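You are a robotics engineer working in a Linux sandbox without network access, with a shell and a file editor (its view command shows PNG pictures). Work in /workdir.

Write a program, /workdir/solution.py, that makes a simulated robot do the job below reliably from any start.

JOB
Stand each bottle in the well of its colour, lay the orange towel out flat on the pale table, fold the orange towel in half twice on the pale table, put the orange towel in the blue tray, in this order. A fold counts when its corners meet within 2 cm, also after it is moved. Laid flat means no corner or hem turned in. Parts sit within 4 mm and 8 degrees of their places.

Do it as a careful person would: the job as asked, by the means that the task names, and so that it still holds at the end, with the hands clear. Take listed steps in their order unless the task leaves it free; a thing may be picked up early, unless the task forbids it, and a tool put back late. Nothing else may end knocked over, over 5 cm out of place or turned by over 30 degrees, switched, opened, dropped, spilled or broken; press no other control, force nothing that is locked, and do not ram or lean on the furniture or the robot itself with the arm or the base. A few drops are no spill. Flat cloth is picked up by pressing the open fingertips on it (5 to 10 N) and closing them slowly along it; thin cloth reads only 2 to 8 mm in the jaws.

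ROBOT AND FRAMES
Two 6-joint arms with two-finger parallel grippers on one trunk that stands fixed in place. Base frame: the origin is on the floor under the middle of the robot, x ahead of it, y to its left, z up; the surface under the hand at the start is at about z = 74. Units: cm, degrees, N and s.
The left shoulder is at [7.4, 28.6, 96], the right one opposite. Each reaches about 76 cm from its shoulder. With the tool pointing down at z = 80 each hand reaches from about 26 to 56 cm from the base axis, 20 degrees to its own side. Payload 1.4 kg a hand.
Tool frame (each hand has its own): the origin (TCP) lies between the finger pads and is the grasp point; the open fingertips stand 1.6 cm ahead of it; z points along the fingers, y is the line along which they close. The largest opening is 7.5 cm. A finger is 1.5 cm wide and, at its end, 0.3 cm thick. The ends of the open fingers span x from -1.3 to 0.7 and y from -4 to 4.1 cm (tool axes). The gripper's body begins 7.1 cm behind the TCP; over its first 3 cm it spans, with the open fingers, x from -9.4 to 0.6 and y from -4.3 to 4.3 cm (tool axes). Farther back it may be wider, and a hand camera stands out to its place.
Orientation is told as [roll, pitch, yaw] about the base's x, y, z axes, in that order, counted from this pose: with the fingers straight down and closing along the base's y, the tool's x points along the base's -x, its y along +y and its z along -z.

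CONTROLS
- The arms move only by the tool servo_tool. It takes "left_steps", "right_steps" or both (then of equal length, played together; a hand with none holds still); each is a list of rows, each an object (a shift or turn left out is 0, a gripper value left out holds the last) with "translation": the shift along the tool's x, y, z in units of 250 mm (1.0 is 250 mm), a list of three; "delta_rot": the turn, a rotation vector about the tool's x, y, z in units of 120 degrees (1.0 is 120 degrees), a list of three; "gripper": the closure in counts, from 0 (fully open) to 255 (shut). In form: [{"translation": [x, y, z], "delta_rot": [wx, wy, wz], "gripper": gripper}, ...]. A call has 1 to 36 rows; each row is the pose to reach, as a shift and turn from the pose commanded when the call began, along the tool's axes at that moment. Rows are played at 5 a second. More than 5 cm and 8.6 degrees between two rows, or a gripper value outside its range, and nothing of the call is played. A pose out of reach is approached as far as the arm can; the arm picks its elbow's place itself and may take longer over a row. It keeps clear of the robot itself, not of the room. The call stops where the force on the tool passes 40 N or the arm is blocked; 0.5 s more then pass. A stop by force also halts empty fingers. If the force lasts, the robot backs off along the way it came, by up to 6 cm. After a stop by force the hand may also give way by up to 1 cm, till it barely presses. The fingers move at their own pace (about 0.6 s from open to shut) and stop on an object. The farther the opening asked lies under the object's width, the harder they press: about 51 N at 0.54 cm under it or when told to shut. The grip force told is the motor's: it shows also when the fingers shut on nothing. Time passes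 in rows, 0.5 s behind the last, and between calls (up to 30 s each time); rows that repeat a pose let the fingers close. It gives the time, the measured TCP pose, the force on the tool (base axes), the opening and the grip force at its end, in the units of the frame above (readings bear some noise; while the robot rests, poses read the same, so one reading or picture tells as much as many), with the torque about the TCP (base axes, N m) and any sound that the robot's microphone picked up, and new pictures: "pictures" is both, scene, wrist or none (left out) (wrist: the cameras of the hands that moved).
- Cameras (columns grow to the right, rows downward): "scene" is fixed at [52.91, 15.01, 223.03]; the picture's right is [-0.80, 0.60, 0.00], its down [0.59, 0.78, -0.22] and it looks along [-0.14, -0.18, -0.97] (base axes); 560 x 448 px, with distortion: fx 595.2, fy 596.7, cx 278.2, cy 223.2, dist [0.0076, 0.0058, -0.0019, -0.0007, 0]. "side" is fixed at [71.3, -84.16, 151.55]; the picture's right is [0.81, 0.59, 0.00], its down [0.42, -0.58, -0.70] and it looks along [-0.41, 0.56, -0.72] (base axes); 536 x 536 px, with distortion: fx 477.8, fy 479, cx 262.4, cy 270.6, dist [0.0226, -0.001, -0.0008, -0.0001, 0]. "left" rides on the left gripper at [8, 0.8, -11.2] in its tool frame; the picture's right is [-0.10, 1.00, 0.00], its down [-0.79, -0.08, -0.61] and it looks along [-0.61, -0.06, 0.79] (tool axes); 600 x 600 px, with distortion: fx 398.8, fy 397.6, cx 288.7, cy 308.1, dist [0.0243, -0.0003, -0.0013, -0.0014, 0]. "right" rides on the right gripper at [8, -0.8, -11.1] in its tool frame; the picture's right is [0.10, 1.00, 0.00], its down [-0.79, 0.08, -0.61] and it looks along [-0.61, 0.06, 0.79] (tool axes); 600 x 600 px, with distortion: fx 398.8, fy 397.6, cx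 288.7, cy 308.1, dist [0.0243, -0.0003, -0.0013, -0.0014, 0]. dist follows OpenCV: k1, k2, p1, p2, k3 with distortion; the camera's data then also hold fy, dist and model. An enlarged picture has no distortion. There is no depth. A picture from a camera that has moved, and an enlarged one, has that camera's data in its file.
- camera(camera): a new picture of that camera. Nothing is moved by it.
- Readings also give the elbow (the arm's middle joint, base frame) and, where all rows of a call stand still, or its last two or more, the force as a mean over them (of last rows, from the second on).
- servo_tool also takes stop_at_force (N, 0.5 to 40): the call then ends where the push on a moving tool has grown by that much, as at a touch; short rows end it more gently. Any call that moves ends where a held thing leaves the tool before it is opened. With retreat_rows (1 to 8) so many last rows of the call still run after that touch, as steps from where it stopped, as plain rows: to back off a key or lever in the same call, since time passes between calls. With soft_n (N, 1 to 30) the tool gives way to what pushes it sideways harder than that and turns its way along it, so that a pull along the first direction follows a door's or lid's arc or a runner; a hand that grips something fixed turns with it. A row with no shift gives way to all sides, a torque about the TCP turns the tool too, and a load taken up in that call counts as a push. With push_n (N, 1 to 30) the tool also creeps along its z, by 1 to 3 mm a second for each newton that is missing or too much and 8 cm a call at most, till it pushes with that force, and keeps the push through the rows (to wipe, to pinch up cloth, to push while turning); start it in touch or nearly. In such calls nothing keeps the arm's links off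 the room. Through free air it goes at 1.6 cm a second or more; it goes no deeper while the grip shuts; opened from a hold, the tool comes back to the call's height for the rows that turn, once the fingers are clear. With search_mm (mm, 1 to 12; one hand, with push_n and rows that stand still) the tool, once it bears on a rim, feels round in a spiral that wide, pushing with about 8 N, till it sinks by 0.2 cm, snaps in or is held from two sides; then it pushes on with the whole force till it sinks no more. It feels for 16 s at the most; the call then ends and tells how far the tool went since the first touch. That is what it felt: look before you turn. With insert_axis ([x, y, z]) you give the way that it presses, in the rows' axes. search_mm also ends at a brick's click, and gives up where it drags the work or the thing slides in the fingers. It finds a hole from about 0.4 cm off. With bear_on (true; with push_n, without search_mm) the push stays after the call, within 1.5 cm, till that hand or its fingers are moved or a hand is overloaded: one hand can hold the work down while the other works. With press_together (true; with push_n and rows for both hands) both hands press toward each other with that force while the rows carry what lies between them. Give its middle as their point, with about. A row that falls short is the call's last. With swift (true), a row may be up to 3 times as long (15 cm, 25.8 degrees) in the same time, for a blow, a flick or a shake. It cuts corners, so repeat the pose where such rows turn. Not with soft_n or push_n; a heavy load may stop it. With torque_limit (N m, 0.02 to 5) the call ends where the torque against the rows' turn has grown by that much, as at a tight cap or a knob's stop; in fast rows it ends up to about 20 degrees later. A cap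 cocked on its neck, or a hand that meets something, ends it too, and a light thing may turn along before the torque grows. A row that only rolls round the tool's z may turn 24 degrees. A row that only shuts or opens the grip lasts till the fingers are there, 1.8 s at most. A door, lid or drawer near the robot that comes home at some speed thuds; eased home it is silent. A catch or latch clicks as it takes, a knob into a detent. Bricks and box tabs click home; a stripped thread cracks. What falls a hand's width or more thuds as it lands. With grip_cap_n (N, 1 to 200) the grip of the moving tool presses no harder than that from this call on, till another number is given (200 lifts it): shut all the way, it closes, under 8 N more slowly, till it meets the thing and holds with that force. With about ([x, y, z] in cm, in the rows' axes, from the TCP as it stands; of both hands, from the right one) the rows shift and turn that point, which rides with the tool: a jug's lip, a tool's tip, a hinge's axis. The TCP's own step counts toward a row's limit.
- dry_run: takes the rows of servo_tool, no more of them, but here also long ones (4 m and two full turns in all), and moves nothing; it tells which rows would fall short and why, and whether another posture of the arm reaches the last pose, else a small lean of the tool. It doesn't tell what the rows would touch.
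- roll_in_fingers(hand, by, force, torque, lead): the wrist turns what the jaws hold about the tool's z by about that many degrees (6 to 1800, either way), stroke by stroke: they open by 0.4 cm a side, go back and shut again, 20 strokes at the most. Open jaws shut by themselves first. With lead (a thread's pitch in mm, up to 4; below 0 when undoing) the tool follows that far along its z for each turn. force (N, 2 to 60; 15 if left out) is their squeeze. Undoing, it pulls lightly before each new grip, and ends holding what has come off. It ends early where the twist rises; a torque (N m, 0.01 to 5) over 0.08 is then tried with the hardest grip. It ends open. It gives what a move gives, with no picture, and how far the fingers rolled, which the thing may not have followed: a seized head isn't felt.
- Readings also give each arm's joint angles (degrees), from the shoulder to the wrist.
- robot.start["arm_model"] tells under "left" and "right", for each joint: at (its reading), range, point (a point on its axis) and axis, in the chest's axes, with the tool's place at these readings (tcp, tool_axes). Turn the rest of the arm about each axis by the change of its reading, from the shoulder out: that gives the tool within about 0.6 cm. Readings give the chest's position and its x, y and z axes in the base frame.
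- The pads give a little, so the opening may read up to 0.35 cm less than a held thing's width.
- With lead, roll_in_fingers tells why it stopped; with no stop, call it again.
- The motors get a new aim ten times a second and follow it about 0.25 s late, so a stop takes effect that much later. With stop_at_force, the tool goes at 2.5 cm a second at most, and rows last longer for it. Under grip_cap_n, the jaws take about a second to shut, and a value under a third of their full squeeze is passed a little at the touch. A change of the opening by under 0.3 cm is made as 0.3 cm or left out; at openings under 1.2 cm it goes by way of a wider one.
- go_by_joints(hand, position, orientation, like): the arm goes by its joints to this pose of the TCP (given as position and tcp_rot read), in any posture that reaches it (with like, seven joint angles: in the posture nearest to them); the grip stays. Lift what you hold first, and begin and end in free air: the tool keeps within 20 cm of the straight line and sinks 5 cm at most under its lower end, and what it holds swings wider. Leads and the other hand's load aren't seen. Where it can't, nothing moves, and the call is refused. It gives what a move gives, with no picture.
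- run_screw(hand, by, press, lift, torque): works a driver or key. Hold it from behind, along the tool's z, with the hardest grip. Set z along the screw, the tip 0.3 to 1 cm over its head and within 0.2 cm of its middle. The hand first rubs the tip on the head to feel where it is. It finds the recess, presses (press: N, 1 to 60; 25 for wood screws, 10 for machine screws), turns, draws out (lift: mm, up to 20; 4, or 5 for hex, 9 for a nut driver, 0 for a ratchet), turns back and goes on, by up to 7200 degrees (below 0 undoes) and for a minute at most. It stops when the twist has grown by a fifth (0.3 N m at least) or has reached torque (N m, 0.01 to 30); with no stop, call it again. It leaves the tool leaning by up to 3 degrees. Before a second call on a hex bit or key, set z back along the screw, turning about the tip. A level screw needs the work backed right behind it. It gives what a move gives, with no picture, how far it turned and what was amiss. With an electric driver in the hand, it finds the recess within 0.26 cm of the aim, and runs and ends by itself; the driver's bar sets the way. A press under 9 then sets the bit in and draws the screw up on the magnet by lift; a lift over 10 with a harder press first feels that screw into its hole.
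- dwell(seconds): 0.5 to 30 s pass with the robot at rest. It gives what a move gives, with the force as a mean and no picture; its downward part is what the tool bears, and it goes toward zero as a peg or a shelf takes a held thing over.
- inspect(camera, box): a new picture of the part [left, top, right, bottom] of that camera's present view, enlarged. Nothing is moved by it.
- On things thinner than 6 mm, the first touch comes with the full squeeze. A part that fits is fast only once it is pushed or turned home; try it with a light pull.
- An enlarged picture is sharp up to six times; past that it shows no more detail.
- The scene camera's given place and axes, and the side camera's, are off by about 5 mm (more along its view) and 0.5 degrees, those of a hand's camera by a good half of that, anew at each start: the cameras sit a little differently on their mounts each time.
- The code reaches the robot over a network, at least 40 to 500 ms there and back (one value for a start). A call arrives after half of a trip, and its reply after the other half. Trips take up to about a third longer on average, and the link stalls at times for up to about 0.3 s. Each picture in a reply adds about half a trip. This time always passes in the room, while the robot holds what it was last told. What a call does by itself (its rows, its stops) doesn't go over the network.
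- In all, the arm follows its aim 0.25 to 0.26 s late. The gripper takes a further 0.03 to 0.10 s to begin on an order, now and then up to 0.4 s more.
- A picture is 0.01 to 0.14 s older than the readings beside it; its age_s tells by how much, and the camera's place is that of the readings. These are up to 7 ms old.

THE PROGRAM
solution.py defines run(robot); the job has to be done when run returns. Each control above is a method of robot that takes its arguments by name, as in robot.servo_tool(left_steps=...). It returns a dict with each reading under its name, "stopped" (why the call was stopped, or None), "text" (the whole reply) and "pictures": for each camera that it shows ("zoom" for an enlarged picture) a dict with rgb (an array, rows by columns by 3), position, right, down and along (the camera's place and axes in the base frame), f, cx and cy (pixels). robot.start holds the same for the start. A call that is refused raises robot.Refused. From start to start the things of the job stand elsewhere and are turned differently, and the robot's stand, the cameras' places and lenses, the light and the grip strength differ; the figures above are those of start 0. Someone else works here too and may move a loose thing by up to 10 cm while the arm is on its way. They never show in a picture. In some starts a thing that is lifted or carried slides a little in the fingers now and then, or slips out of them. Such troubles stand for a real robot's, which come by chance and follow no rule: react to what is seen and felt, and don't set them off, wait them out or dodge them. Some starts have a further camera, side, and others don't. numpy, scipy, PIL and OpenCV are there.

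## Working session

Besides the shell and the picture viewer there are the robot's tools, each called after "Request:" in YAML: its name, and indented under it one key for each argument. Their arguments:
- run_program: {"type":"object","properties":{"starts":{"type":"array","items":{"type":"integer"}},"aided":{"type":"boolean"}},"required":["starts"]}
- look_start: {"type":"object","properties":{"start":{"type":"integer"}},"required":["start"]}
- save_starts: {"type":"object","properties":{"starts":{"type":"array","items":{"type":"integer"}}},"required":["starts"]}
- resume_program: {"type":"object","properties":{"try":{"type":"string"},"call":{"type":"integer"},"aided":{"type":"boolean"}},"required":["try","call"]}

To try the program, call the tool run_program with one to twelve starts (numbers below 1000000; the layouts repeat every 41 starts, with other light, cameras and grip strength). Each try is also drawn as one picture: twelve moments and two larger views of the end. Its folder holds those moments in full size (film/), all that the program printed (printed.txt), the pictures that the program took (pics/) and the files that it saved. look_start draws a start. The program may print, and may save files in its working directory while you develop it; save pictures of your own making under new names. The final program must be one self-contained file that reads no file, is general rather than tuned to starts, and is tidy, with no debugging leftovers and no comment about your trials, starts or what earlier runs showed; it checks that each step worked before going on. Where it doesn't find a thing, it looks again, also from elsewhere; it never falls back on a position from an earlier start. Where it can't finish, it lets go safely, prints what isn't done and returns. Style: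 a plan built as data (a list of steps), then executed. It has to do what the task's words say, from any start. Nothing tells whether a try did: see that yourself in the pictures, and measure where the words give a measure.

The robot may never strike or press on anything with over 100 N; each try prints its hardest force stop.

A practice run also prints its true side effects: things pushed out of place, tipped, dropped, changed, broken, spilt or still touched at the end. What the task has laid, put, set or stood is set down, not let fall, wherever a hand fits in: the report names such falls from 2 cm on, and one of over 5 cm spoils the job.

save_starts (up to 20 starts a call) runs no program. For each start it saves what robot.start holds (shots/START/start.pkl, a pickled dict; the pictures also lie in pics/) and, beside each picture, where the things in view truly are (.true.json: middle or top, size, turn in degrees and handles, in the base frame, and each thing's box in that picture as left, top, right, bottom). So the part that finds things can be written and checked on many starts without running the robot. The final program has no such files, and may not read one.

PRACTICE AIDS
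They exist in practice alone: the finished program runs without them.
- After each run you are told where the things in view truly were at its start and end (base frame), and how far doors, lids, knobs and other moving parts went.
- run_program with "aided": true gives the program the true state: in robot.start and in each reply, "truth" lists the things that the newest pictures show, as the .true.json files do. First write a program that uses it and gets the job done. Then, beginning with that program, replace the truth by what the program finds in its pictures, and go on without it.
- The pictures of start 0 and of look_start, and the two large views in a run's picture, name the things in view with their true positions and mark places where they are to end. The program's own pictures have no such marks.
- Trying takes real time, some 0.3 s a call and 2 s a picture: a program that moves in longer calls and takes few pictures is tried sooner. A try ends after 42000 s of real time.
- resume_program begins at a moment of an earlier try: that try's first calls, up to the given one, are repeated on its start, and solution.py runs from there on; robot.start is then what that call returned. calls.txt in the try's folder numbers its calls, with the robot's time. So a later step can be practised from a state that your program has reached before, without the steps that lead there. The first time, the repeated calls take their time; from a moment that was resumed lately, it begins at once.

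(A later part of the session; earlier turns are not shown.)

```bash
cd /workdir; dev/k.sh 050 | sed -E 's/flaws \[[^]]*\]//' | cut -c1-200
```

```text
== 050_start12

[27 40s] TOWEL area 348.25 at [42.31 -19. ] -38.28 sides [17.49 17.67 10.66 20.03] ragged 4.56  top 81.0 open 0.29 gaps03,12,01,23 [22.21 6.71 12.53 22.43]
[27 40s] STEP make room for the towel 1
[36 54s] TOWEL area 369.53 at [41.74 -19.48] 28.07 sides [15.12 19.37 14.95 18.63] ragged 5.13  top 81.0 open 0.29 gaps03,12,01,23 [22.18 6.68 12.53 22.25]
[36 54s] tray moved [0.3 5.86 0. ]
[36 54s] STEP lay the towel out flat 1
[64 112s] TOWEL area 826.84 at [51.38 -21.85] 6.66 sides [29.16 23.32 28.35 34. ] ragged 2.49  top 77.9 open 0.63 gaps03,12,01,23 [14.98 32.73 29.25 28.31]
[64 112s] STEP lay the towel out flat 2
[64 112s] TROUBLE the towel's corners are out of reach
[67 114s] TOWEL area 826.78 at [51.37 -21.85] 6.73 sides [29.11 23.31 28.33 33.98] ragged 2.47  top 77.9 open 0.63 gaps03,12,01,23 [14.98 32.73 29.25 28.31]
[67 114s] STEP lay the towel out flat 3
[92 169s] TOWEL area 1010.78 at [48.55 -15.67] -1.39 sides [28.99 34.04 27.22 36. ] ragged 1.18  top 77.1 open 0.75 gaps03,12,01,23 [23.28 26.62 26.1 29.31]
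[92 169s] STEP lay the towel out flat 4
[117 216s] TOWEL area 1326.82 at [46.45 -12.42] -3.0 sides [28.99 44.54 29.3 44.22] ragged 0.56  top 75.0 open 0.99 gaps03,12,01,23 [44.8 44.58 29.42 29.12]
[117 216s] STEP fold the towel in half 1
[141 256s] TOWEL area 681.32 at [42.65 -13.27] -3.48 sides [29.79 22.11 29.02 22.26] ragged 1.45  top 76.5 open 0.52 gaps03,12,01,23 [2.38 1.72 29.24 27.9 ]
[141 256s] STEP turn the halved towel 1
[150 278s] TOWEL area 674.84 at [42.12 -13.9 ] 0.06 sides [21.35 30.13 21.51 29.63] ragged 1.15  top 76.5 open 0.51 gaps03,12,01,23 [2.31 1.66 29.7 28.45]
[150 278s] STEP fold the towel in half again 1
[173 318s] TOWEL area 344.29 at [50.14 -14.05] 1.15 sides [22.54 14.87 21.65 14.14] ragged 1.39  top 77.4 open 0.26 gaps03,12,01,23 [1.51 1.48 0.98 1.98]
[173 318s] STEP put the towel in the tray 1
[176 324s] TROUBLE the towel is not where it was
[181 330s] TOWEL area 352.03 at [49.91 -14.14] 1.24 sides [22.69 15.1 22.08 14.21] ragged 1.42  top 77.4 open 0.26 gaps03,12,01,23 [1.51 1.48 0.98 1.98]
[181 330s] STEP put the towel in the tray 2
[184 336s] TROUBLE the towel is not where it was
[189 342s] TOWEL area 352.13 at [49.95 -14.18] 1.45 sides [22.7 15.1 21.91 14.39] ragged 1.47  top 77.4 open 0.26 gaps03,12,01,23 [1.51 1.48 0.98 1.98]
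[189 342s] STEP put the tray back 1
[198 358s] TOWEL area 352.02 at [49.92 -14.18] 1.26 sides [22.56 15.3 21.92 14.38] ragged 1.48  top 77.4 open 0.26 gaps03,12,01,23 [1.51 1.48 0.98 1.98]
[198 358s] tray moved [-0. -5.18 0. ]

== 050_start16

[27 42s] TOWEL area 353.56 at [41.83 -6.52] 14.92 sides [18.81 19.08 15.22 16.27] ragged 4.74  top 81.6 open 0.29 gaps03,12,01,23 [22.57 7.65 11.77 24.33]
[27 42s] STEP lay the towel out flat 1
[53 101s] TOWEL area 831.61 at [50.35 -18.5 ] 14.9 sides [29.45 22.2 31.56 29.89] ragged 3.75  top 79.5 open 0.63 gaps03,12,01,23 [17.06 26.34 29.7 28.03]
[53 101s] STEP lay the towel out flat 2
[78 148s] TOWEL area 1360.54 at [49.99 -14.06] -0.56 sides [29.01 45.33 29.59 44.96] ragged 0.62  top 74.9 open 1.0 gaps03,12,01,23 [45.5 45.2 29.2 29.6]
[78 148s] STEP fold the towel in half 1
[102 193s] TOWEL area 679.44 at [46.13 -13.39] -1.83 sides [29.63 22.11 29.35 22.26] ragged 0.74  top 76.7 open 0.51 gaps03,12,01,23 [1.61 1.08 27.5 29.52]
[102 193s] STEP turn the halved towel 1
[111 217s] TOWEL area 676.52 at [41.29 -14.08] 2.19 sides [21.82 29.52 22.35 29.39] ragged 0.76  top 76.7 open 0.51 gaps03,12,01,23 [1.1 1.17 28.28 29.72]
[111 217s] STEP fold the towel in half again 1
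[134 260s] TOWEL area 344.02 at [48.86 -13.9 ] 0.38 sides [22.17 15. 22.25 13.37] ragged 1.2  top 77.8 open 0.27 gaps03,12,01,23 [1.8 0.54 1.5 2.22]
[134 260s] STEP put the towel in the tray 1
[150 295s] TOWEL area 347.19 at [43.24 -51.47] -5.87 sides [13.99 21.6 15.22 21.69] ragged 1.1  top 78.2 open 0.27 gaps03,12,01,23 [2.14 0.41 0.91 1.84]

== 050_start19

[27 34s] TOWEL area 391.21 at [38.6 -7.6] -11.87 sides [21.05 17.45 20.01 13.38] ragged 6.86  top 81.4 open 0.31 gaps03,12,01,23 [24.03 8.06 11.68 23.86]
[27 34s] STEP lay the towel out flat 1
[54 84s] TOWEL area 1027.23 at [47.47 -3.25] 0.68 sides [29.3 34.31 29.65 33.87] ragged 0.53  top 75.2 open 0.75 gaps03,12,01,23 [23.3 22.9 29.4 29. ]
[54 84s] STEP lay the towel out flat 2
[79 126s] TOWEL area 1341.75 at [50.38 -1.47] 2.67 sides [28.69 45.54 29.6 44.35] ragged 0.68  top 74.9 open 1.0 gaps03,12,01,23 [45.51 44.53 28.91 29.75]
[79 126s] STEP lay the towel out flat 3
[104 175s] TOWEL area 961.73 at [47.19 -2.04] -2.54 sides [29.26 32.29 29.63 31.65] ragged 0.46  top 77.2 open 0.73 gaps03,12,01,23 [27.52 26.98 28.23 29.36]
[104 175s] STEP lay the towel out flat 4
[129 217s] TOWEL area 1348.65 at [50.77 -6.8 ] -1.58 sides [28.81 45.08 29.26 44.74] ragged 0.71  top 75.6 open 1.0 gaps03,12,01,23 [45.04 44.73 29.11 28.72]
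[129 217s] STEP fold the towel in half 1
[153 252s] TOWEL area 679.43 at [49.07 -9.71] -2.35 sides [29.71 22.26 28.94 22.35] ragged 0.69  top 75.8 open 0.52 gaps03,12,01,23 [0.22 0.41 29.25 29.13]
[153 252s] STEP turn the halved towel 1
[162 273s] TOWEL area 672.08 at [41.64 -3.51] 2.76 sides [22.03 29.09 22.16 29.58] ragged 0.55  top 75.9 open 0.51 gaps03,12,01,23 [0.14 0.3 29.21 29.11]
[162 273s] STEP fold the towel in half again 1
[185 307s] TOWEL area 348.38 at [48.71 -2.83] 5.0 sides [22.03 15.09 22.22 13.94] ragged 0.85  top 78.2 open 0.27 gaps03,12,01,23 [2.61 0.4 2.62 0.54]
[185 307s] STEP put the towel in the tray 1
[202 335s] TOWEL area 345.17 at [46.64 -40.66] -22.87 sides [14.09 20.94 15.24 22.03] ragged 1.18  top 78.2 open 0.27 gaps03,12,01,23 [2.56 0.2 1.94 0.7 ]

== 050_start2

[27 33s] TOWEL area 383.96 at [37.61 -19.91] -17.27 sides [21.82 16.87 20.8 12.13] ragged 4.47  top 81.2 open 0.3 gaps03,12,01,23 [24.23 7.1 11.6
[27 33s] STEP lay the towel out flat 1
[65 97s] TOWEL area 1017.73 at [47.49 -19.53] -6.76 sides [29.19 34.02 29.63 33.77] ragged 0.49  top 78.1 open 0.77 gaps03,12,01,23 [23.12 24.17 29.4 26.82]
[65 97s] STEP lay the towel out flat 2
[90 135s] TOWEL area 1347.22 at [46.01 -13.77] -7.4 sides [28.36 44.98 29.37 44.67] ragged 0.91  top 75.4 open 1.0 gaps03,12,01,23 [45.5 45.01 28.34 29.5 ]
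[90 135s] STEP lay the towel out flat 3
[115 182s] TOWEL area 955.95 at [49.42 -14.41] -10.7 sides [29.04 31.83 29.32 31.03] ragged 1.32  top 78.5 open 0.72 gaps03,12,01,23 [27.92 26.42 27.57 29.24]
[115 182s] STEP lay the towel out flat 4
[123 197s] TROUBLE the left hand holds no cloth
[131 206s] TOWEL area 948.85 at [49.24 -14.27] -11.32 sides [29.08 31.47 29.5 30.35] ragged 1.22  top 78.5 open 0.72 gaps03,12,01,23 [27.64 25.88 27.49 29.32]

== 050_start23

[26 31s] TOWEL area 333.27 at [44.72 -17.38] -3.66 sides [22.4 14.69 20.18 10.44] ragged 4.75  top 81.2 open 0.27 gaps03,12,01,23 [21.56 9.04 11.75 22.64]
[26 31s] STEP lay the towel out flat 1
[52 95s] TOWEL area 962.47 at [48.24 -21. ] -5.58 sides [29.21 31.83 29.61 32.21] ragged 1.07  top 79.5 open 0.73 gaps03,12,01,23 [30.7 29.04 29.19 26.6 ]
[52 95s] STEP lay the towel out flat 2
[77 144s] TOWEL area 1335.91 at [44.45 -21.84] -4.29 sides [28.72 44.62 29.17 45.04] ragged 0.47  top 75.4 open 1.0 gaps03,12,01,23 [44.39 45.05 28.74 29.49]
[77 144s] STEP fold the towel in half 1
[101 187s] TOWEL area 668.88 at [46.11 -22.64] -6.27 sides [29.61 22.58 28.87 22.18] ragged 0.28  top 76.1 open 0.51 gaps03,12,01,23 [1.4 0.22 27.54 29.13]
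[101 187s] STEP turn the halved towel 1
[110 213s] TOWEL area 669.69 at [39.32 -21.78] 7.76 sides [22.19 29.1 22.15 29.59] ragged 0.35  top 75.7 open 0.51 gaps03,12,01,23 [0.78 0.36 28.57 29.56]
[110 213s] STEP fold the towel in half again 1
[113 219s] TROUBLE the orange towel is not in sight
[118 226s] TOWEL area 674.64 at [39.22 -21.77] 7.81 sides [22.32 29.33 22.17 29.62] ragged 0.35  top 75.7 open 0.51 gaps03,12,01,23 [0.78 0.36 28.57 29.56]
[118 226s] STEP fold the towel in half again 2
[121 232s] TROUBLE the orange towel is not in sight
[126 238s] TOWEL area 674.71 at [39.22 -21.77] 7.92 sides [22.28 29.31 22.17 29.61] ragged 0.37  top 75.7 open 0.51 gaps03,12,01,23 [0.78 0.36 28.57 29.56]

== 050_start25

[27 34s] TOWEL area 360.59 at [32.77 -15.01] 34.31 sides [16.98 20.33 16.04 17.44] ragged 7.24  top 81.1 open 0.3 gaps03,12,01,23 [21.8 8.23 12.15
[27 34s] STEP lay the towel out flat 1
[55 86s] TOWEL area 696.83 at [53.28 -14.45] 12.3 sides [28.7 22.33 27.9 26.24] ragged 1.92  top 79.0 open 0.53 gaps03,12,01,23 [16.56 18.69 29.03 21. ]
[55 86s] STEP lay the towel out flat 2
[80 129s] TOWEL area 1346.54 at [50.03 -9.12] -0.72 sides [28.69 45. 29.41 45.18] ragged 0.55  top 75.2 open 1.0 gaps03,12,01,23 [45.12 45.2 29.2 29.81]
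[80 129s] STEP lay the towel out flat 3
[105 174s] TOWEL area 999.82 at [46.74 -6.84] 3.78 sides [29.33 35.02 29.78 31.57] ragged 1.46  top 77.0 open 0.75 gaps03,12,01,23 [25.82 22.62 27.16 29.64]
[105 174s] STEP lay the towel out flat 4
[130 217s] TOWEL area 1341.66 at [49.73 -10.14] 1.28 sides [28.97 45.05 29.36 45.08] ragged 0.48  top 75.1 open 1.0 gaps03,12,01,23 [45.4 45.31 29.61 29. ]
[130 217s] STEP fold the towel in half 1
[154 254s] TOWEL area 677.86 at [45.93 -12.44] -1.32 sides [29.59 22.33 28.9 22.55] ragged 1.16  top 75.6 open 0.53 gaps03,12,01,23 [1.1 1.06 29.31 28.9 ]
[154 254s] STEP turn the halved towel 1
[163 276s] TOWEL area 664.48 at [41.64 -8.79] 4.31 sides [21.96 29.78 21.87 29.36] ragged 0.63  top 75.6 open 0.51 gaps03,12,01,23 [1.02 0.64 29.67 29.09]
[163 276s] STEP fold the towel in half again 1
[186 312s] TOWEL area 344.0 at [49.12 -8.2 ] 6.25 sides [22.17 15.32 22.62 13.89] ragged 0.44  top 77.6 open 0.27 gaps03,12,01,23 [1.8 0.72 1.39 0.67]
[186 312s] STEP put the towel in the tray 1
[204 340s] TOWEL area 342.23 at [42.43 -42.84] -15.05 sides [13.72 21.57 14.93 22.05] ragged 1.8  top 78.3 open 0.27 gaps03,12,01,23 [2.55 0.58 2.06 0.42]

== 050_start27

[27 43s] TOWEL area 368.83 at [40.5 -6.72] -7.25 sides [21.86 15.67 20.42 11.96] ragged 5.45  top 81.1 open 0.29 gaps03,12,01,23 [22.93 6.55 11.99 24.24]
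[27 43s] STEP make room for the towel 1
[37 64s] TOWEL area 368.79 at [40.57 -6.71] -6.93 sides [21.91 15.77 20.28 11.96] ragged 5.43  top 81.1 open 0.29 gaps03,12,01,23 [22.93 6.55 11.99 24.24]
[37 64s] tray moved [-0.02 2.88 0. ]
[37 64s] STEP lay the towel out flat 1
[63 124s] TOWEL area 1026.34 at [48.07 -5.66] -9.08 sides [29.1 35.11 28.76 33.54] ragged 1.55  top 77.0 open 0.78 gaps03,12,01,23 [35.45 33.83 29.44 28.74]
[63 124s] STEP lay the towel out flat 2
[88 174s] TOWEL area 1299.48 at [47.87 -5.29] -10.96 sides [28.3 42.39 29.33 45.19] ragged 1.16  top 76.0 open 0.98 gaps03,12,01,23 [42.56 45.5 28.46 29.59]
[88 174s] STEP lay the towel out flat 3
[115 234s] TOWEL area 1038.37 at [48.71 -2.9 ] -11.29 sides [29.23 34.29 29.49 34.12] ragged 0.91  top 76.6 open 0.78 gaps03,12,01,23 [34.45 35.1 28.39 29.38]
[115 234s] STEP lay the towel out flat 4
[140 284s] TOWEL area 1339.51 at [50.02 -8.09] -9.95 sides [29.03 44.26 29.13 45.06] ragged 0.6  top 75.2 open 1.0 gaps03,12,01,23 [44.44 45.09 29.11 29.3 ]
[140 284s] STEP fold the towel in half 1
[164 330s] TOWEL area 674.54 at [48.02 -10.37] -10.81 sides [29.68 22.39 28.91 22.38] ragged 0.81  top 75.9 open 0.52 gaps03,12,01,23 [1.06 1.42 29.26 29.28]
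[164 330s] STEP turn the halved towel 1
[173 354s] TOWEL area 668.35 at [43.41 -4.26] -7.46 sides [22.35 29.09 22.08 29.39] ragged 0.78  top 75.9 open 0.52 gaps03,12,01,23 [0.99 1.5 29.36 29.5 ]
[173 354s] STEP fold the towel in half again 1
[196 400s] TOWEL area 335.94 at [51.01 -5.59] -9.22 sides [22.51 14.09 22.07 14.3 ] ragged 0.93  top 77.8 open 0.27 gaps03,12,01,23 [1.21 1.5 2.22 0.51]
[196 400s] STEP put the towel in the tray 1
[199 408s] TROUBLE the towel is not where it was
[204 416s] TOWEL area 342.88 at [51.16 -5.64] -9.33 sides [22.6 14.14 22.34 14.72] ragged 0.99  top 77.8 open 0.27 gaps03,12,01,23 [1.21 1.5 2.22 0.51]
[204 416s] STEP put the towel in the tray 2
[207 423s] TROUBLE the towel is not where it was
[212 431s] TOWEL area 342.8 at [51.2 -5.61] -9.58 sides [22.75 14.14 22.34 14.58] ragged 0.99  top 77.8 open 0.27 gaps03,12,01,23 [1.21 1.5 2.22 0.51]
[212 431s] STEP put the tray back 1
[221 446s] TOWEL area 342.82 at [51.16 -5.64] -9.37 sides [22.62 14.14 22.34 14.71] ragged 0.99  top 77.8 open 0.27 gaps03,12,01,23 [1.21 1.5 2.22 0.51]
[221 446s] tray moved [-0.11 -2.77 0. ]

== 050_start7

[26 31s] TOWEL area 371.68 at [41.95 -12.01] -8.93 sides [21.76 16.03 20.57 12.51] ragged 7.06  top 81.1 open 0.3 gaps03,12,01,23 [23.05 7.36 12.03 24.11]
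[26 31s] STEP lay the towel out flat 1
[53 94s] TOWEL area 1032.87 at [45.71 -11.96] 5.18 sides [29.3 34.34 30.11 33.63] ragged 1.1  top 77.2 open 0.78 gaps03,12,01,23 [28.6 30.5 29.47 28.8 ]
[53 94s] STEP lay the towel out flat 2
[78 141s] TOWEL area 1337.89 at [47.81 -10.67] 1.23 sides [28.92 45.24 29.13 44.46] ragged 0.84  top 75.0 open 1.0 gaps03,12,01,23 [45.31 44.53 28.9 29.62]
[78 141s] STEP fold the towel in half 1
[102 183s] TOWEL area 659.71 at [44.63 -9.85] 2.57 sides [29.77 20.6 29.62 22.31] ragged 0.98  top 76.8 open 0.5 gaps03,12,01,23 [1.82 0.28 27.9 29.52]
[102 183s] STEP turn the halved towel 1
[111 207s] TOWEL area 647.91 at [41.5 -12.94] 2.61 sides [20.49 29.64 22. 29.8 ] ragged 1.07  top 77.2 open 0.5 gaps03,12,01,23 [1.65 0.42 28.32 29.65]
[111 207s] STEP lay the towel out flat 3
[138 266s] TOWEL area 369.01 at [55.65 -11.18] 27.92 sides [27.73 12.82 20.99 15.71] ragged 3.51  top 82.5 open 0.29 gaps03,12,01,23 [26.16 29.64 7. 2.48]
[138 266s] STEP lay the towel out flat 4
[166 324s] TOWEL area 392.93 at [47.08 -6.73] -0.41 sides [12.47 27.57 6.48 31.25] ragged 6.33  top 80.2 open 0.3 gaps03,12,01,23 [21.22 26.74 2.72 13.88]
```

```bash
cd /workdir && wc -l src/*.py && cat src/p1_base.py
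```

```text
    63 src/dbg.py
    22 src/e1.py
    22 src/e2.py
    26 src/e3.py
    74 src/lib0.py
   105 src/old_p6.py
   513 src/p1_base.py
   184 src/p2_reach.py
   149 src/p3_calibrate.py
   289 src/p4_see.py
   323 src/p5_bottles.py
   101 src/p6_towel_see.py
   168 src/p7_cloth.py
   448 src/p8_towel.py
    75 src/p9_job.py
    13 src/res.py
    57 src/t1.py
    14 src/t10.py
    11 src/t11.py
    23 src/t12.py
    29 src/t13.py
     5 src/t14.py
     9 src/t15.py
    19 src/t16.py
     7 src/t17.py
     5 src/t18.py
     5 src/t19.py
    27 src/t2.py
    30 src/t20.py
    26 src/t21.py
    42 src/t22.py
    40 src/t23.py
    38 src/t24.py
    40 src/t3.py
    42 src/t4.py
    40 src/t5.py
    35 src/t6.py
    37 src/t7.py
    19 src/t8.py
    15 src/t9.py
     6 src/tb.py
    29 src/tcommon.py
    30 src/tfold.py
     6 src/tt.py
  3261 total
"""Stand five bottles in their wells, then flatten, fold and put away a towel.

All lengths are in cm and all angles in degrees, in the robot's base frame.
The arms are first calibrated against the scene camera, using the grain of the table.
run() then builds the plan as a list of steps and carries it out, checking each step.
"""
import contextlib
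import itertools
from collections import Counter, namedtuple
from functools import partial

import cv2
import numpy as np
from scipy.ndimage import gaussian_filter1d, minimum_filter1d
from scipy.optimize import least_squares, linear_sum_assignment
from scipy.spatial.transform import Rotation

TABLE_Z = 74.0
UP = np.array([0.0, 0.0, 1.0])
HANDS = {"left": 1, "right": -1}
FINGERS_DOWN = np.diag([-1.0, 1.0, -1.0])
FULL_OPENING = 7.5
FINGERTIP = np.array([-0.1, 0.0, 1.6])
WRIST = np.array([-4.4, 0.0, -16.63])
UPPER_ARM, FOREARM, FOREARM_BEND, WRIST_LINK = 26.4, 25.224, 13.76, 7.4
JOINT_RANGE = np.array([[-140, 140], [-88, 118], [20, 175], [-88, 88], [-88, 88], [-118, 118]])
# The wrist follows only while it is bent by no more than this beyond the elbow.
WRIST_OVER_ELBOW = 39.0
TRAVEL_Z = 88.0

Pose = namedtuple("Pose", "p R")


class Trouble(Exception):
    """An attempt did not go as planned."""


# ---------------------------------------------------------------- geometry

def turn(axes, degrees):
    return Rotation.from_euler(axes, degrees, degrees=True).as_matrix()


def turn_by(vector):
    turns = Rotation.from_rotvec(np.reshape(vector, (-1, 3)), degrees=True)
    return turns.as_matrix().reshape(*np.shape(vector), 3)


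def turn_vector(matrix):
    return Rotation.from_matrix(matrix).as_rotvec(degrees=True)


def norm(v):
    return np.linalg.norm(v, axis=-1)


def unit(v):
    return np.asarray(v, float) / np.maximum(norm(v), 1e-9)[..., None]


def heading(degrees):
    a = np.radians(degrees)
    return np.stack([np.cos(a), np.sin(a), 0 * a], -1)


def bearing(v):
    return np.degrees(np.arctan2(v[..., 1], v[..., 0]))


def wrapped(degrees):
    return (degrees + 180) % 360 - 180


def at_height(p, z):
    p = np.asarray(p, float)
    return np.stack([p[..., 0], p[..., 1], 0 * p[..., 0] + z], -1)


def attitude(yaw, lean=0.0, side=0.0):
    """Axes of a tool turned by yaw, whose fingers lean toward yaw and to the left of that."""
    yaw, lean, side = np.broadcast_arrays(yaw, lean, side)
    return (turn_by(yaw[..., None] * UP) @ turn_by(np.stack([side, -lean, 0 * yaw], -1))
            @ FINGERS_DOWN)


def yaw_of(R):
    M = R @ FINGERS_DOWN
    return np.degrees(np.arctan2(M[..., 1, 0] - M[..., 0, 1], M[..., 0, 0] + M[..., 1, 1]))


def combinations(*values):
    return np.array(list(itertools.product(*values)), float).T


def tip_pose(tip, R):
    return Pose(np.asarray(tip, float) - R @ FINGERTIP, R)


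def frame(origin, facing):
    return Pose(np.asarray(origin, float), turn("z", facing))


def shifted(pose, by):
    return Pose(pose.p + by, pose.R)


def placed(pose, points):
    return pose.p + np.asarray(points, float) @ pose.R.T


def chosen(poses, index):
    return Pose(poses.p[index], poses.R[index])


def stacked(poses):
    return Pose(*map(np.array, zip(*poses)))


def local(pose, points):
    return (points - pose.p) @ pose.R


def circle(radius, z=0.0, count=24):
    return radius * heading(np.arange(count) * 360 / count) + z * UP


def rectangle(length, width):
    return np.array([[1, 1, 0], [-1, 1, 0], [-1, -1, 0], [1, -1, 0]]) * [length / 2, width / 2, 0]


# ---------------------------------------------------------------- arm model

def shoulder(hand):
    return np.array([6.0, 30.0 * HANDS[hand], 96.0])


def skeleton(hand, q):
    """The elbow, the forearm's end, the wrist's motor and the tool's pose at joint angles q."""
    pitch = q[..., 1] + q[..., 2] + q[..., 3] - 180
    out = heading(q[..., 0])

    def link(length, degrees):
        a = np.radians(degrees)[..., None]
        return length * (np.sin(a) * out + np.cos(a) * UP)

    elbow = shoulder(hand) + 2 * out + link(UPPER_ARM, q[..., 1])
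    end = elbow + link(FOREARM, q[..., 1] + q[..., 2] - FOREARM_BEND)
    wrist = end - link(WRIST_LINK, pitch)
    R = (turn_by(q[..., :1] * UP) @ turn_by(np.multiply.outer(pitch, [0, 1, 0]))
         @ turn_by(q[..., 4:5] * [1, 0, 0]) @ turn_by(q[..., 5:] * UP) @ FINGERS_DOWN)
    return elbow, end, wrist + link(6.3, pitch + 90), Pose(wrist - R @ WRIST, R)


def forward(hand, q):
    return skeleton(hand, np.asarray(q, float))[3]


def inverse(hand, pose):
    """Joint angles for a pose; one that is too far away gives a straight elbow."""
    w = pose.p + pose.R @ WRIST - shoulder(hand)
    swing = bearing(w)
    M = turn_by(-swing[..., None] * UP) @ pose.R @ FINGERS_DOWN
    pitch = np.arctan2(M[..., 0, 2], M[..., 2, 2])
    tilt = -np.arcsin(np.clip(M[..., 1, 2], -1, 1))
    roll = np.arctan2(M[..., 1, 0], M[..., 1, 1])
    r = norm(w[..., :2]) + WRIST_LINK * np.sin(pitch) - 2
    z = w[..., 2] + WRIST_LINK * np.cos(pitch)
    cosine = (r * r + z * z - UPPER_ARM ** 2 - FOREARM ** 2) / (2 * UPPER_ARM * FOREARM)
    bend = np.arccos(np.clip(cosine, -1, 1))
    lift = np.arctan2(r, z) - np.arctan2(FOREARM * np.sin(bend), UPPER_ARM + FOREARM * np.cos(bend))
    bend = bend + np.radians(FOREARM_BEND)
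    return np.degrees(np.stack(
        [np.radians(swing), lift, bend, np.pi + pitch - lift - bend, tilt, roll], -1))


def joint_slack(q):
    """Degrees left before the first joint comes to its end; below 0 is out of reach."""
    return np.minimum(np.minimum(q - JOINT_RANGE[:, 0], JOINT_RANGE[:, 1] - q).min(-1),
                      WRIST_OVER_ELBOW + q[..., 2] - q[..., 3])


def joint_errors(q, errors):
    """True minus read joint angles: six zero offsets, and the sag of four joints."""
    lift, fore, pitch, tilt = np.radians(
        [q[..., 1], q[..., 1] + q[..., 2] - FOREARM_BEND, q[..., 1:4].sum(-1) - 180, q[..., 4]])
    lever = np.sin(fore) - 0.35 * np.sin(pitch)
    load = np.stack([0 * lift, (np.sin(lift) + lever) / 2, lever, -np.sin(pitch),
                     -np.sin(tilt) * np.cos(pitch), 0 * lift], -1)
    return errors[:6] + load * np.r_[0, errors[6:10], 0]


# Six joint offsets, four sags, and the shift and turn of the hand camera on its mount.
USUAL_ERRORS = np.r_[np.zeros(6), 0, 0.45, 0.55, 0.13, np.zeros(6)]
ERROR_SPREAD = np.r_[1.2, 0.7, 0.9, 2, 2, 2, [0.25] * 4, [0.22] * 3, [0.25] * 3]


class Arm:
    """One arm: converts between true poses and those that its motors read and are told."""

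    def __init__(self, hand, reading):
        self.hand = hand
        self.errors = USUAL_ERRORS
        self.take(reading)
        self.told = self.read
        view = View.of(reading["pictures"][hand])
        self.mount = Pose(local(self.read, view.pose.p), self.read.R.T @ view.pose.R)
        self.camera = View(view.rgb, view.K, self.mount)

    def take(self, reading):
        self.read = Pose(np.array(reading[self.hand + "_position"], float),
                         turn("xyz", reading[self.hand + "_tcp_rot"]) @ FINGERS_DOWN)
        self.opening = reading[self.hand + "_grip_width"]
        self.force = np.array(reading[self.hand + "_force"], float)

    def truly(self, pose, errors=None):
        q = inverse(self.hand, pose)
        return forward(self.hand, q + joint_errors(q, self.errors if errors is None else errors))

    def joints_for(self, pose):
        q = inverse(self.hand, pose)
        return q - joint_errors(q, self.errors)

    def slack(self, pose):
        return joint_slack(self.joints_for(pose))

    def command(self, pose):
        """The pose to tell the motors so that the tool truly comes to this one, or nearest."""
        q = self.joints_for(pose)
        bend = max(0, JOINT_RANGE[2, 0] - q[2], (q[3] - q[2] - WRIST_OVER_ELBOW) / 1.5)
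        q[1:4] += [-bend / 2, bend, -bend / 2]
        return forward(self.hand, np.clip(q, *(JOINT_RANGE + [0.3, -0.3]).T))

    def camera_pose(self, read, errors):
        tool = self.truly(read, errors)
        return Pose(tool.p + tool.R @ (self.mount.p + errors[10:13]),
                    tool.R @ turn_by(errors[13:16]) @ self.mount.R)

    @property
    def pose(self):
        return self.truly(self.read)

    @property
    def aim(self):
        return self.truly(self.told)

    @property
    def tip(self):
        return placed(self.pose, FINGERTIP)

    def between(self, a, b, fractions):
        """Poses on the way from a to b: straight where the joints allow it."""
        t = np.asarray(fractions)[:, None]
        line = a.p + t * (b.p - a.p)
        straight = Pose(line, a.R @ turn_by(t * turn_vector(a.R.T @ b.R)))
        qa, qb = inverse(self.hand, a), inverse(self.hand, b)
        swung = forward(self.hand, qa + t * (qb - qa))
        least = min(0.2, joint_slack(qa), joint_slack(qb)) - 0.1
        for way in (straight, Pose(line, swung.R)):
            if joint_slack(inverse(self.hand, way)).min() >= least:
                return way
        return swung


# ---------------------------------------------------------------- pictures

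class Grid:
    """A level raster: its rows run along x and its columns along y."""

    def __init__(self, low, high, step):
        self.low, self.step = np.array(low[:2], float), step
        self.shape = tuple(np.ceil((np.array(high[:2]) - self.low) / step).astype(int))

    @classmethod
    def around(cls, centre, radius, step):
        return cls(np.asarray(centre) - radius, np.asarray(centre) + radius, step)

    def point(self, cells, z=TABLE_Z):
        return at_height(self.low + self.step * np.asarray(cells, float), z)

    def points(self, z=TABLE_Z):
        return self.point(np.moveaxis(np.indices(self.shape), 0, -1), z)

    def corners(self, z=TABLE_Z):
        return self.point(np.array([[0, 0], [0, 1], [1, 1], [1, 0]]) * self.shape, z)

    def pixel(self, points):
        return ((np.asarray(points)[..., :2] - self.low) / self.step)[..., ::-1]


class View:
    """A picture freed of distortion, with the pose of its camera."""

    def __init__(self, rgb, K, pose):
        self.rgb, self.K, self.pose = rgb, K, pose
        self.balance = np.ones(3)

    @classmethod
    def of(cls, picture):
        K = np.array([[picture["f"], 0, picture["cx"]],
                      [0, picture.get("fy", picture["f"]), picture["cy"]], [0, 0, 1]], float)
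        rgb = np.ascontiguousarray(picture["rgb"], np.uint8)
        if picture.get("dist") is not None:
            rgb = cv2.undistort(rgb, K, np.array(picture["dist"], float))
        axes = np.array([picture[k] for k in ("right", "down", "along")], float).T
        return cls(rgb, K, Pose(np.array(picture["position"], float), axes))

    def pixel(self, points):
        seen = local(self.pose, np.asarray(points, float)) @ self.K.T
        return seen[..., :2] / np.maximum(seen[..., 2:], 1e-3)

    def point(self, pixels, z):
        ray = at_height(pixels, 1) @ np.linalg.inv(self.K).T @ self.pose.R.T
        return self.pose.p + ray * (z - self.pose.p[2]) / np.minimum(ray[..., 2:], -1e-3)

    def table_points(self):
        return self.point(np.indices(self.rgb.shape[1::-1]).T, TABLE_Z)

    def shows(self, points, border=0):
        px = self.pixel(points)
        return np.all((px >= border) & (px < np.array(self.rgb.shape[1::-1]) - 1 - border), -1)

    def from_above(self, image, grid, z=TABLE_Z):
        """The image, as it falls on a grid at height z."""
        H = self.K @ self.pose.R.T @ np.c_[[0, grid.step, 0], [grid.step, 0, 0],
                                           grid.point([0, 0], z) - self.pose.p]
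        flat = cv2.warpPerspective(image, H, grid.shape[::-1],
                                   flags=cv2.INTER_LINEAR | cv2.WARP_INVERSE_MAP)
        rows, columns = np.ogrid[:grid.shape[0], :grid.shape[1]]
        flat[H[2, 0] * columns + H[2, 1] * rows + H[2, 2] < 1] = 0
        return flat


def sample(image, pixels):
    pixels = np.asarray(pixels, np.float32)
    flat = pixels.reshape(-1, pixels.shape[-2] if pixels.ndim > 1 else 1, 2)
    values = cv2.remap(np.asarray(image, np.float32), flat, None, cv2.INTER_LINEAR)
    return values.reshape(pixels.shape[:-1] + image.shape[2:])


def blurred(image, sigma):
    return cv2.GaussianBlur(np.asarray(image, np.float32), (0, 0), sigma)


def morph(mask, operation, radius):
    disc = cv2.getStructuringElement(cv2.MORPH_ELLIPSE, (2 * radius + 1,) * 2)
    return cv2.morphologyEx(mask.astype(np.uint8), operation, disc) > 0


def hull_mask(shape, pixels):
    mask = np.zeros(shape[:2], np.uint8)
    corners = np.round(np.clip(pixels, -9000, 9000)).astype(np.int32).reshape(-1, 2)
    return cv2.fillConvexPoly(mask, cv2.convexHull(corners), 1) > 0


def patches(mask, least=1):
    """The connected parts of a mask with at least so many pixels, the largest first."""
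    count, labels, stats, _ = cv2.connectedComponentsWithStats(mask.astype(np.uint8))
    areas = stats[:, cv2.CC_STAT_AREA]
    return [labels == k for k in 1 + np.argsort(-areas[1:count])[:12] if areas[k] >= least]


# ---------------------------------------------------------------- the robot

OUT_OF_REACH = "out of reach"


class Rig:
    """The robot's controls in terms of true poses and calibrated views."""

    def __init__(self, robot):
        self.robot = robot
        self.arms = {hand: Arm(hand, robot.start) for hand in HANDS}
        self.scene = View.of(robot.start["pictures"]["scene"])
        self.balance = {camera: np.ones(3) for camera in ("scene", *HANDS)}

    def call(self, control, **arguments):
        try:
            reply = getattr(self.robot, control)(**arguments)
        except self.robot.Refused as refusal:
            raise Trouble(f"{control} was refused: {refusal}") from None
        for arm in self.arms.values():
            if arm.hand + "_position" in reply:
                arm.take(reply)
        return reply

    def look(self, points):
        """An enlarged scene picture that takes in these points."""
        px = self.scene.pixel(points)
        size = np.array(self.scene.rgb.shape[1::-1])
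        span = size * np.clip((np.ptp(px, axis=0) / size).max(), 1 / 6, 1)
        corner = np.clip((px.min(0) + px.max(0) - span) / 2, 0, size - span)
        if span[0] > 0.9 * size[0]:
            picture = self.call("camera", camera="scene")["pictures"]["scene"]
        else:
            box = [int(v) for v in (*corner, *(corner + span))]
            picture = self.call("inspect", camera="scene", box=box)["pictures"]["zoom"]
        view = View.of(picture)
        view.pose, view.balance = self.scene.pose, self.balance["scene"]
        dbg_view(self, view, "scene")  #dbg
        return view

    def look_around(self, centre, radius):
        return self.look(centre + circle(radius))

    def hand_view(self, hand):
        view = View.of(self.call("camera", camera=hand)["pictures"][hand])
        arm = self.arms[hand]
        view.pose, view.balance = arm.camera_pose(arm.read, arm.errors), self.balance[hand]
        dbg_view(self, view, hand)  #dbg
        return view

    def commands(self, ways, speed):
        """For each hand, the poses to tell it row by row so that it passes its waypoints."""
        rows = {hand: [] for hand in ways}
        now = {hand: self.arms[hand].told for hand in ways}

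        def told(hand, goal, count):
            arm = self.arms[hand]
            return arm.between(now[hand], arm.command(goal), np.linspace(0, 1, count + 1))

        def excess(leg):
            angles = norm(turn_vector(leg.R[:-1].transpose(0, 2, 1) @ leg.R[1:]))
            return max(norm(np.diff(leg.p, axis=0)).max() / min(speed / 5, 4.8), angles.max() / 8.3)

        for goals in zip(*ways.values()):
            count = 12
            for attempt in range(6):
                legs = [told(hand, goal, count) for hand, goal in zip(ways, goals)]
                worst = max(map(excess, legs))
                if attempt and worst <= 1:
                    break
                count = max(1, int(np.ceil(count * worst)))
            for hand, leg in zip(ways, legs):
                rows[hand] += [Pose(p, R) for p, R in zip(leg.p[1:], leg.R[1:])]
                now[hand] = rows[hand][-1]
        return rows

    def steps(self, hand, poses, openings=None):
        origin = self.arms[hand].told
        steps = [{"translation": (local(origin, pose.p) / 25).tolist(),
                  "delta_rot": (turn_vector(origin.R.T @ pose.R) / 120).tolist()} for pose in poses]
        for step, opening in zip(steps, [] if openings is None else openings):
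            step["gripper"] = int(round(255 * np.clip(1 - opening / FULL_OPENING, 0, 1)))
        return steps

    def move(self, ways, speed=23.0, opening=None, rest=0, loaded=False, **options):
        """Lead hands through their waypoints together; gives the reason if that was cut short.

        opening is one width for all rows, or a list of widths for the first rows.
        loaded tells that the hands press or pull, and so may rest away from their aim.
        """
        rows = self.commands(ways, speed)
        count = max(len(next(iter(rows.values()))), np.size(opening)) + rest
        rows = {hand: poses + poses[-1:] * (count - len(poses)) for hand, poses in rows.items()}
        if opening is not None:
            opening = np.pad(np.atleast_1d(opening), (0, count), "edge")
        for first in range(0, count, 36):
            part = slice(first, first + 36)
            widths = None if opening is None else opening[part]
            steps = {hand + "_steps": self.steps(hand, rows[hand][part], widths) for hand in rows}
            reply = self.call("servo_tool", **steps, **options)
            stopped = OUT_OF_REACH if OUT_OF_REACH in reply["text"] else reply["stopped"]
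            for hand in rows:
                arm, goal = self.arms[hand], rows[hand][part][-1]
                if norm(arm.read.p - goal.p) > 1.5 and not (stopped or loaded or options):
                    self.call("dwell", seconds=0.8)
                dbg_move(self, hand, goal, reply, options)  #dbg
                missed = (norm(arm.read.p - goal.p) > 0.45
                          or norm(turn_vector(goal.R.T @ arm.read.R)) > 1.5)
                unturned = norm(turn_vector(goal.R.T @ arm.told.R)) < 1
                if stopped or "push_n" in options or missed and not loaded:
                    arm.told = Pose(arm.read.p, goal.R if options and unturned else arm.read.R)
                else:
                    arm.told = goal
            if stopped:
                return stopped
        return None

    def travel(self, ways, **options):
        """A move that has to run to its end."""
        stopped = self.move(ways, **options)
        if stopped:
            raise Trouble(stopped)

    def go(self, hand, *poses, **options):
        self.travel({hand: poses}, **options)

    def settle(self, hand, goal, tolerance):
        """Make up for what friction and sag leave between a hand and its goal, short of a touch."""
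        arm = self.arms[hand]
        for _ in range(4):
            miss, twist = goal.p - arm.pose.p, turn_vector(goal.R @ arm.pose.R.T)
            there = norm(miss * [1, 1, 0.5]) < tolerance and norm(twist) < 12 * tolerance
            if there or miss[2] < -0.25 and arm.force[2] > 5:
                break
            self.go(hand, Pose(arm.aim.p + 0.8 * miss, turn_by(0.6 * twist) @ arm.aim.R))

    def set_jaws(self, hands, opening, **options):
        return self.move({hand: [self.arms[hand].aim] for hand in hands}, opening=opening,
                         **options)

    def allows(self, hand, poses):
        """Whether the robot's own check finds these poses in reach, one after the other."""
        arm = self.arms[hand]
        steps = self.steps(hand, [arm.command(pose) for pose in poses])
        try:
            text = self.call("dry_run", **{hand + "_steps": steps})["text"]
        except Trouble:
            return False
        dbg("dry run", poses[-1].p, text)  #dbg
        return "fall short" not in text
```

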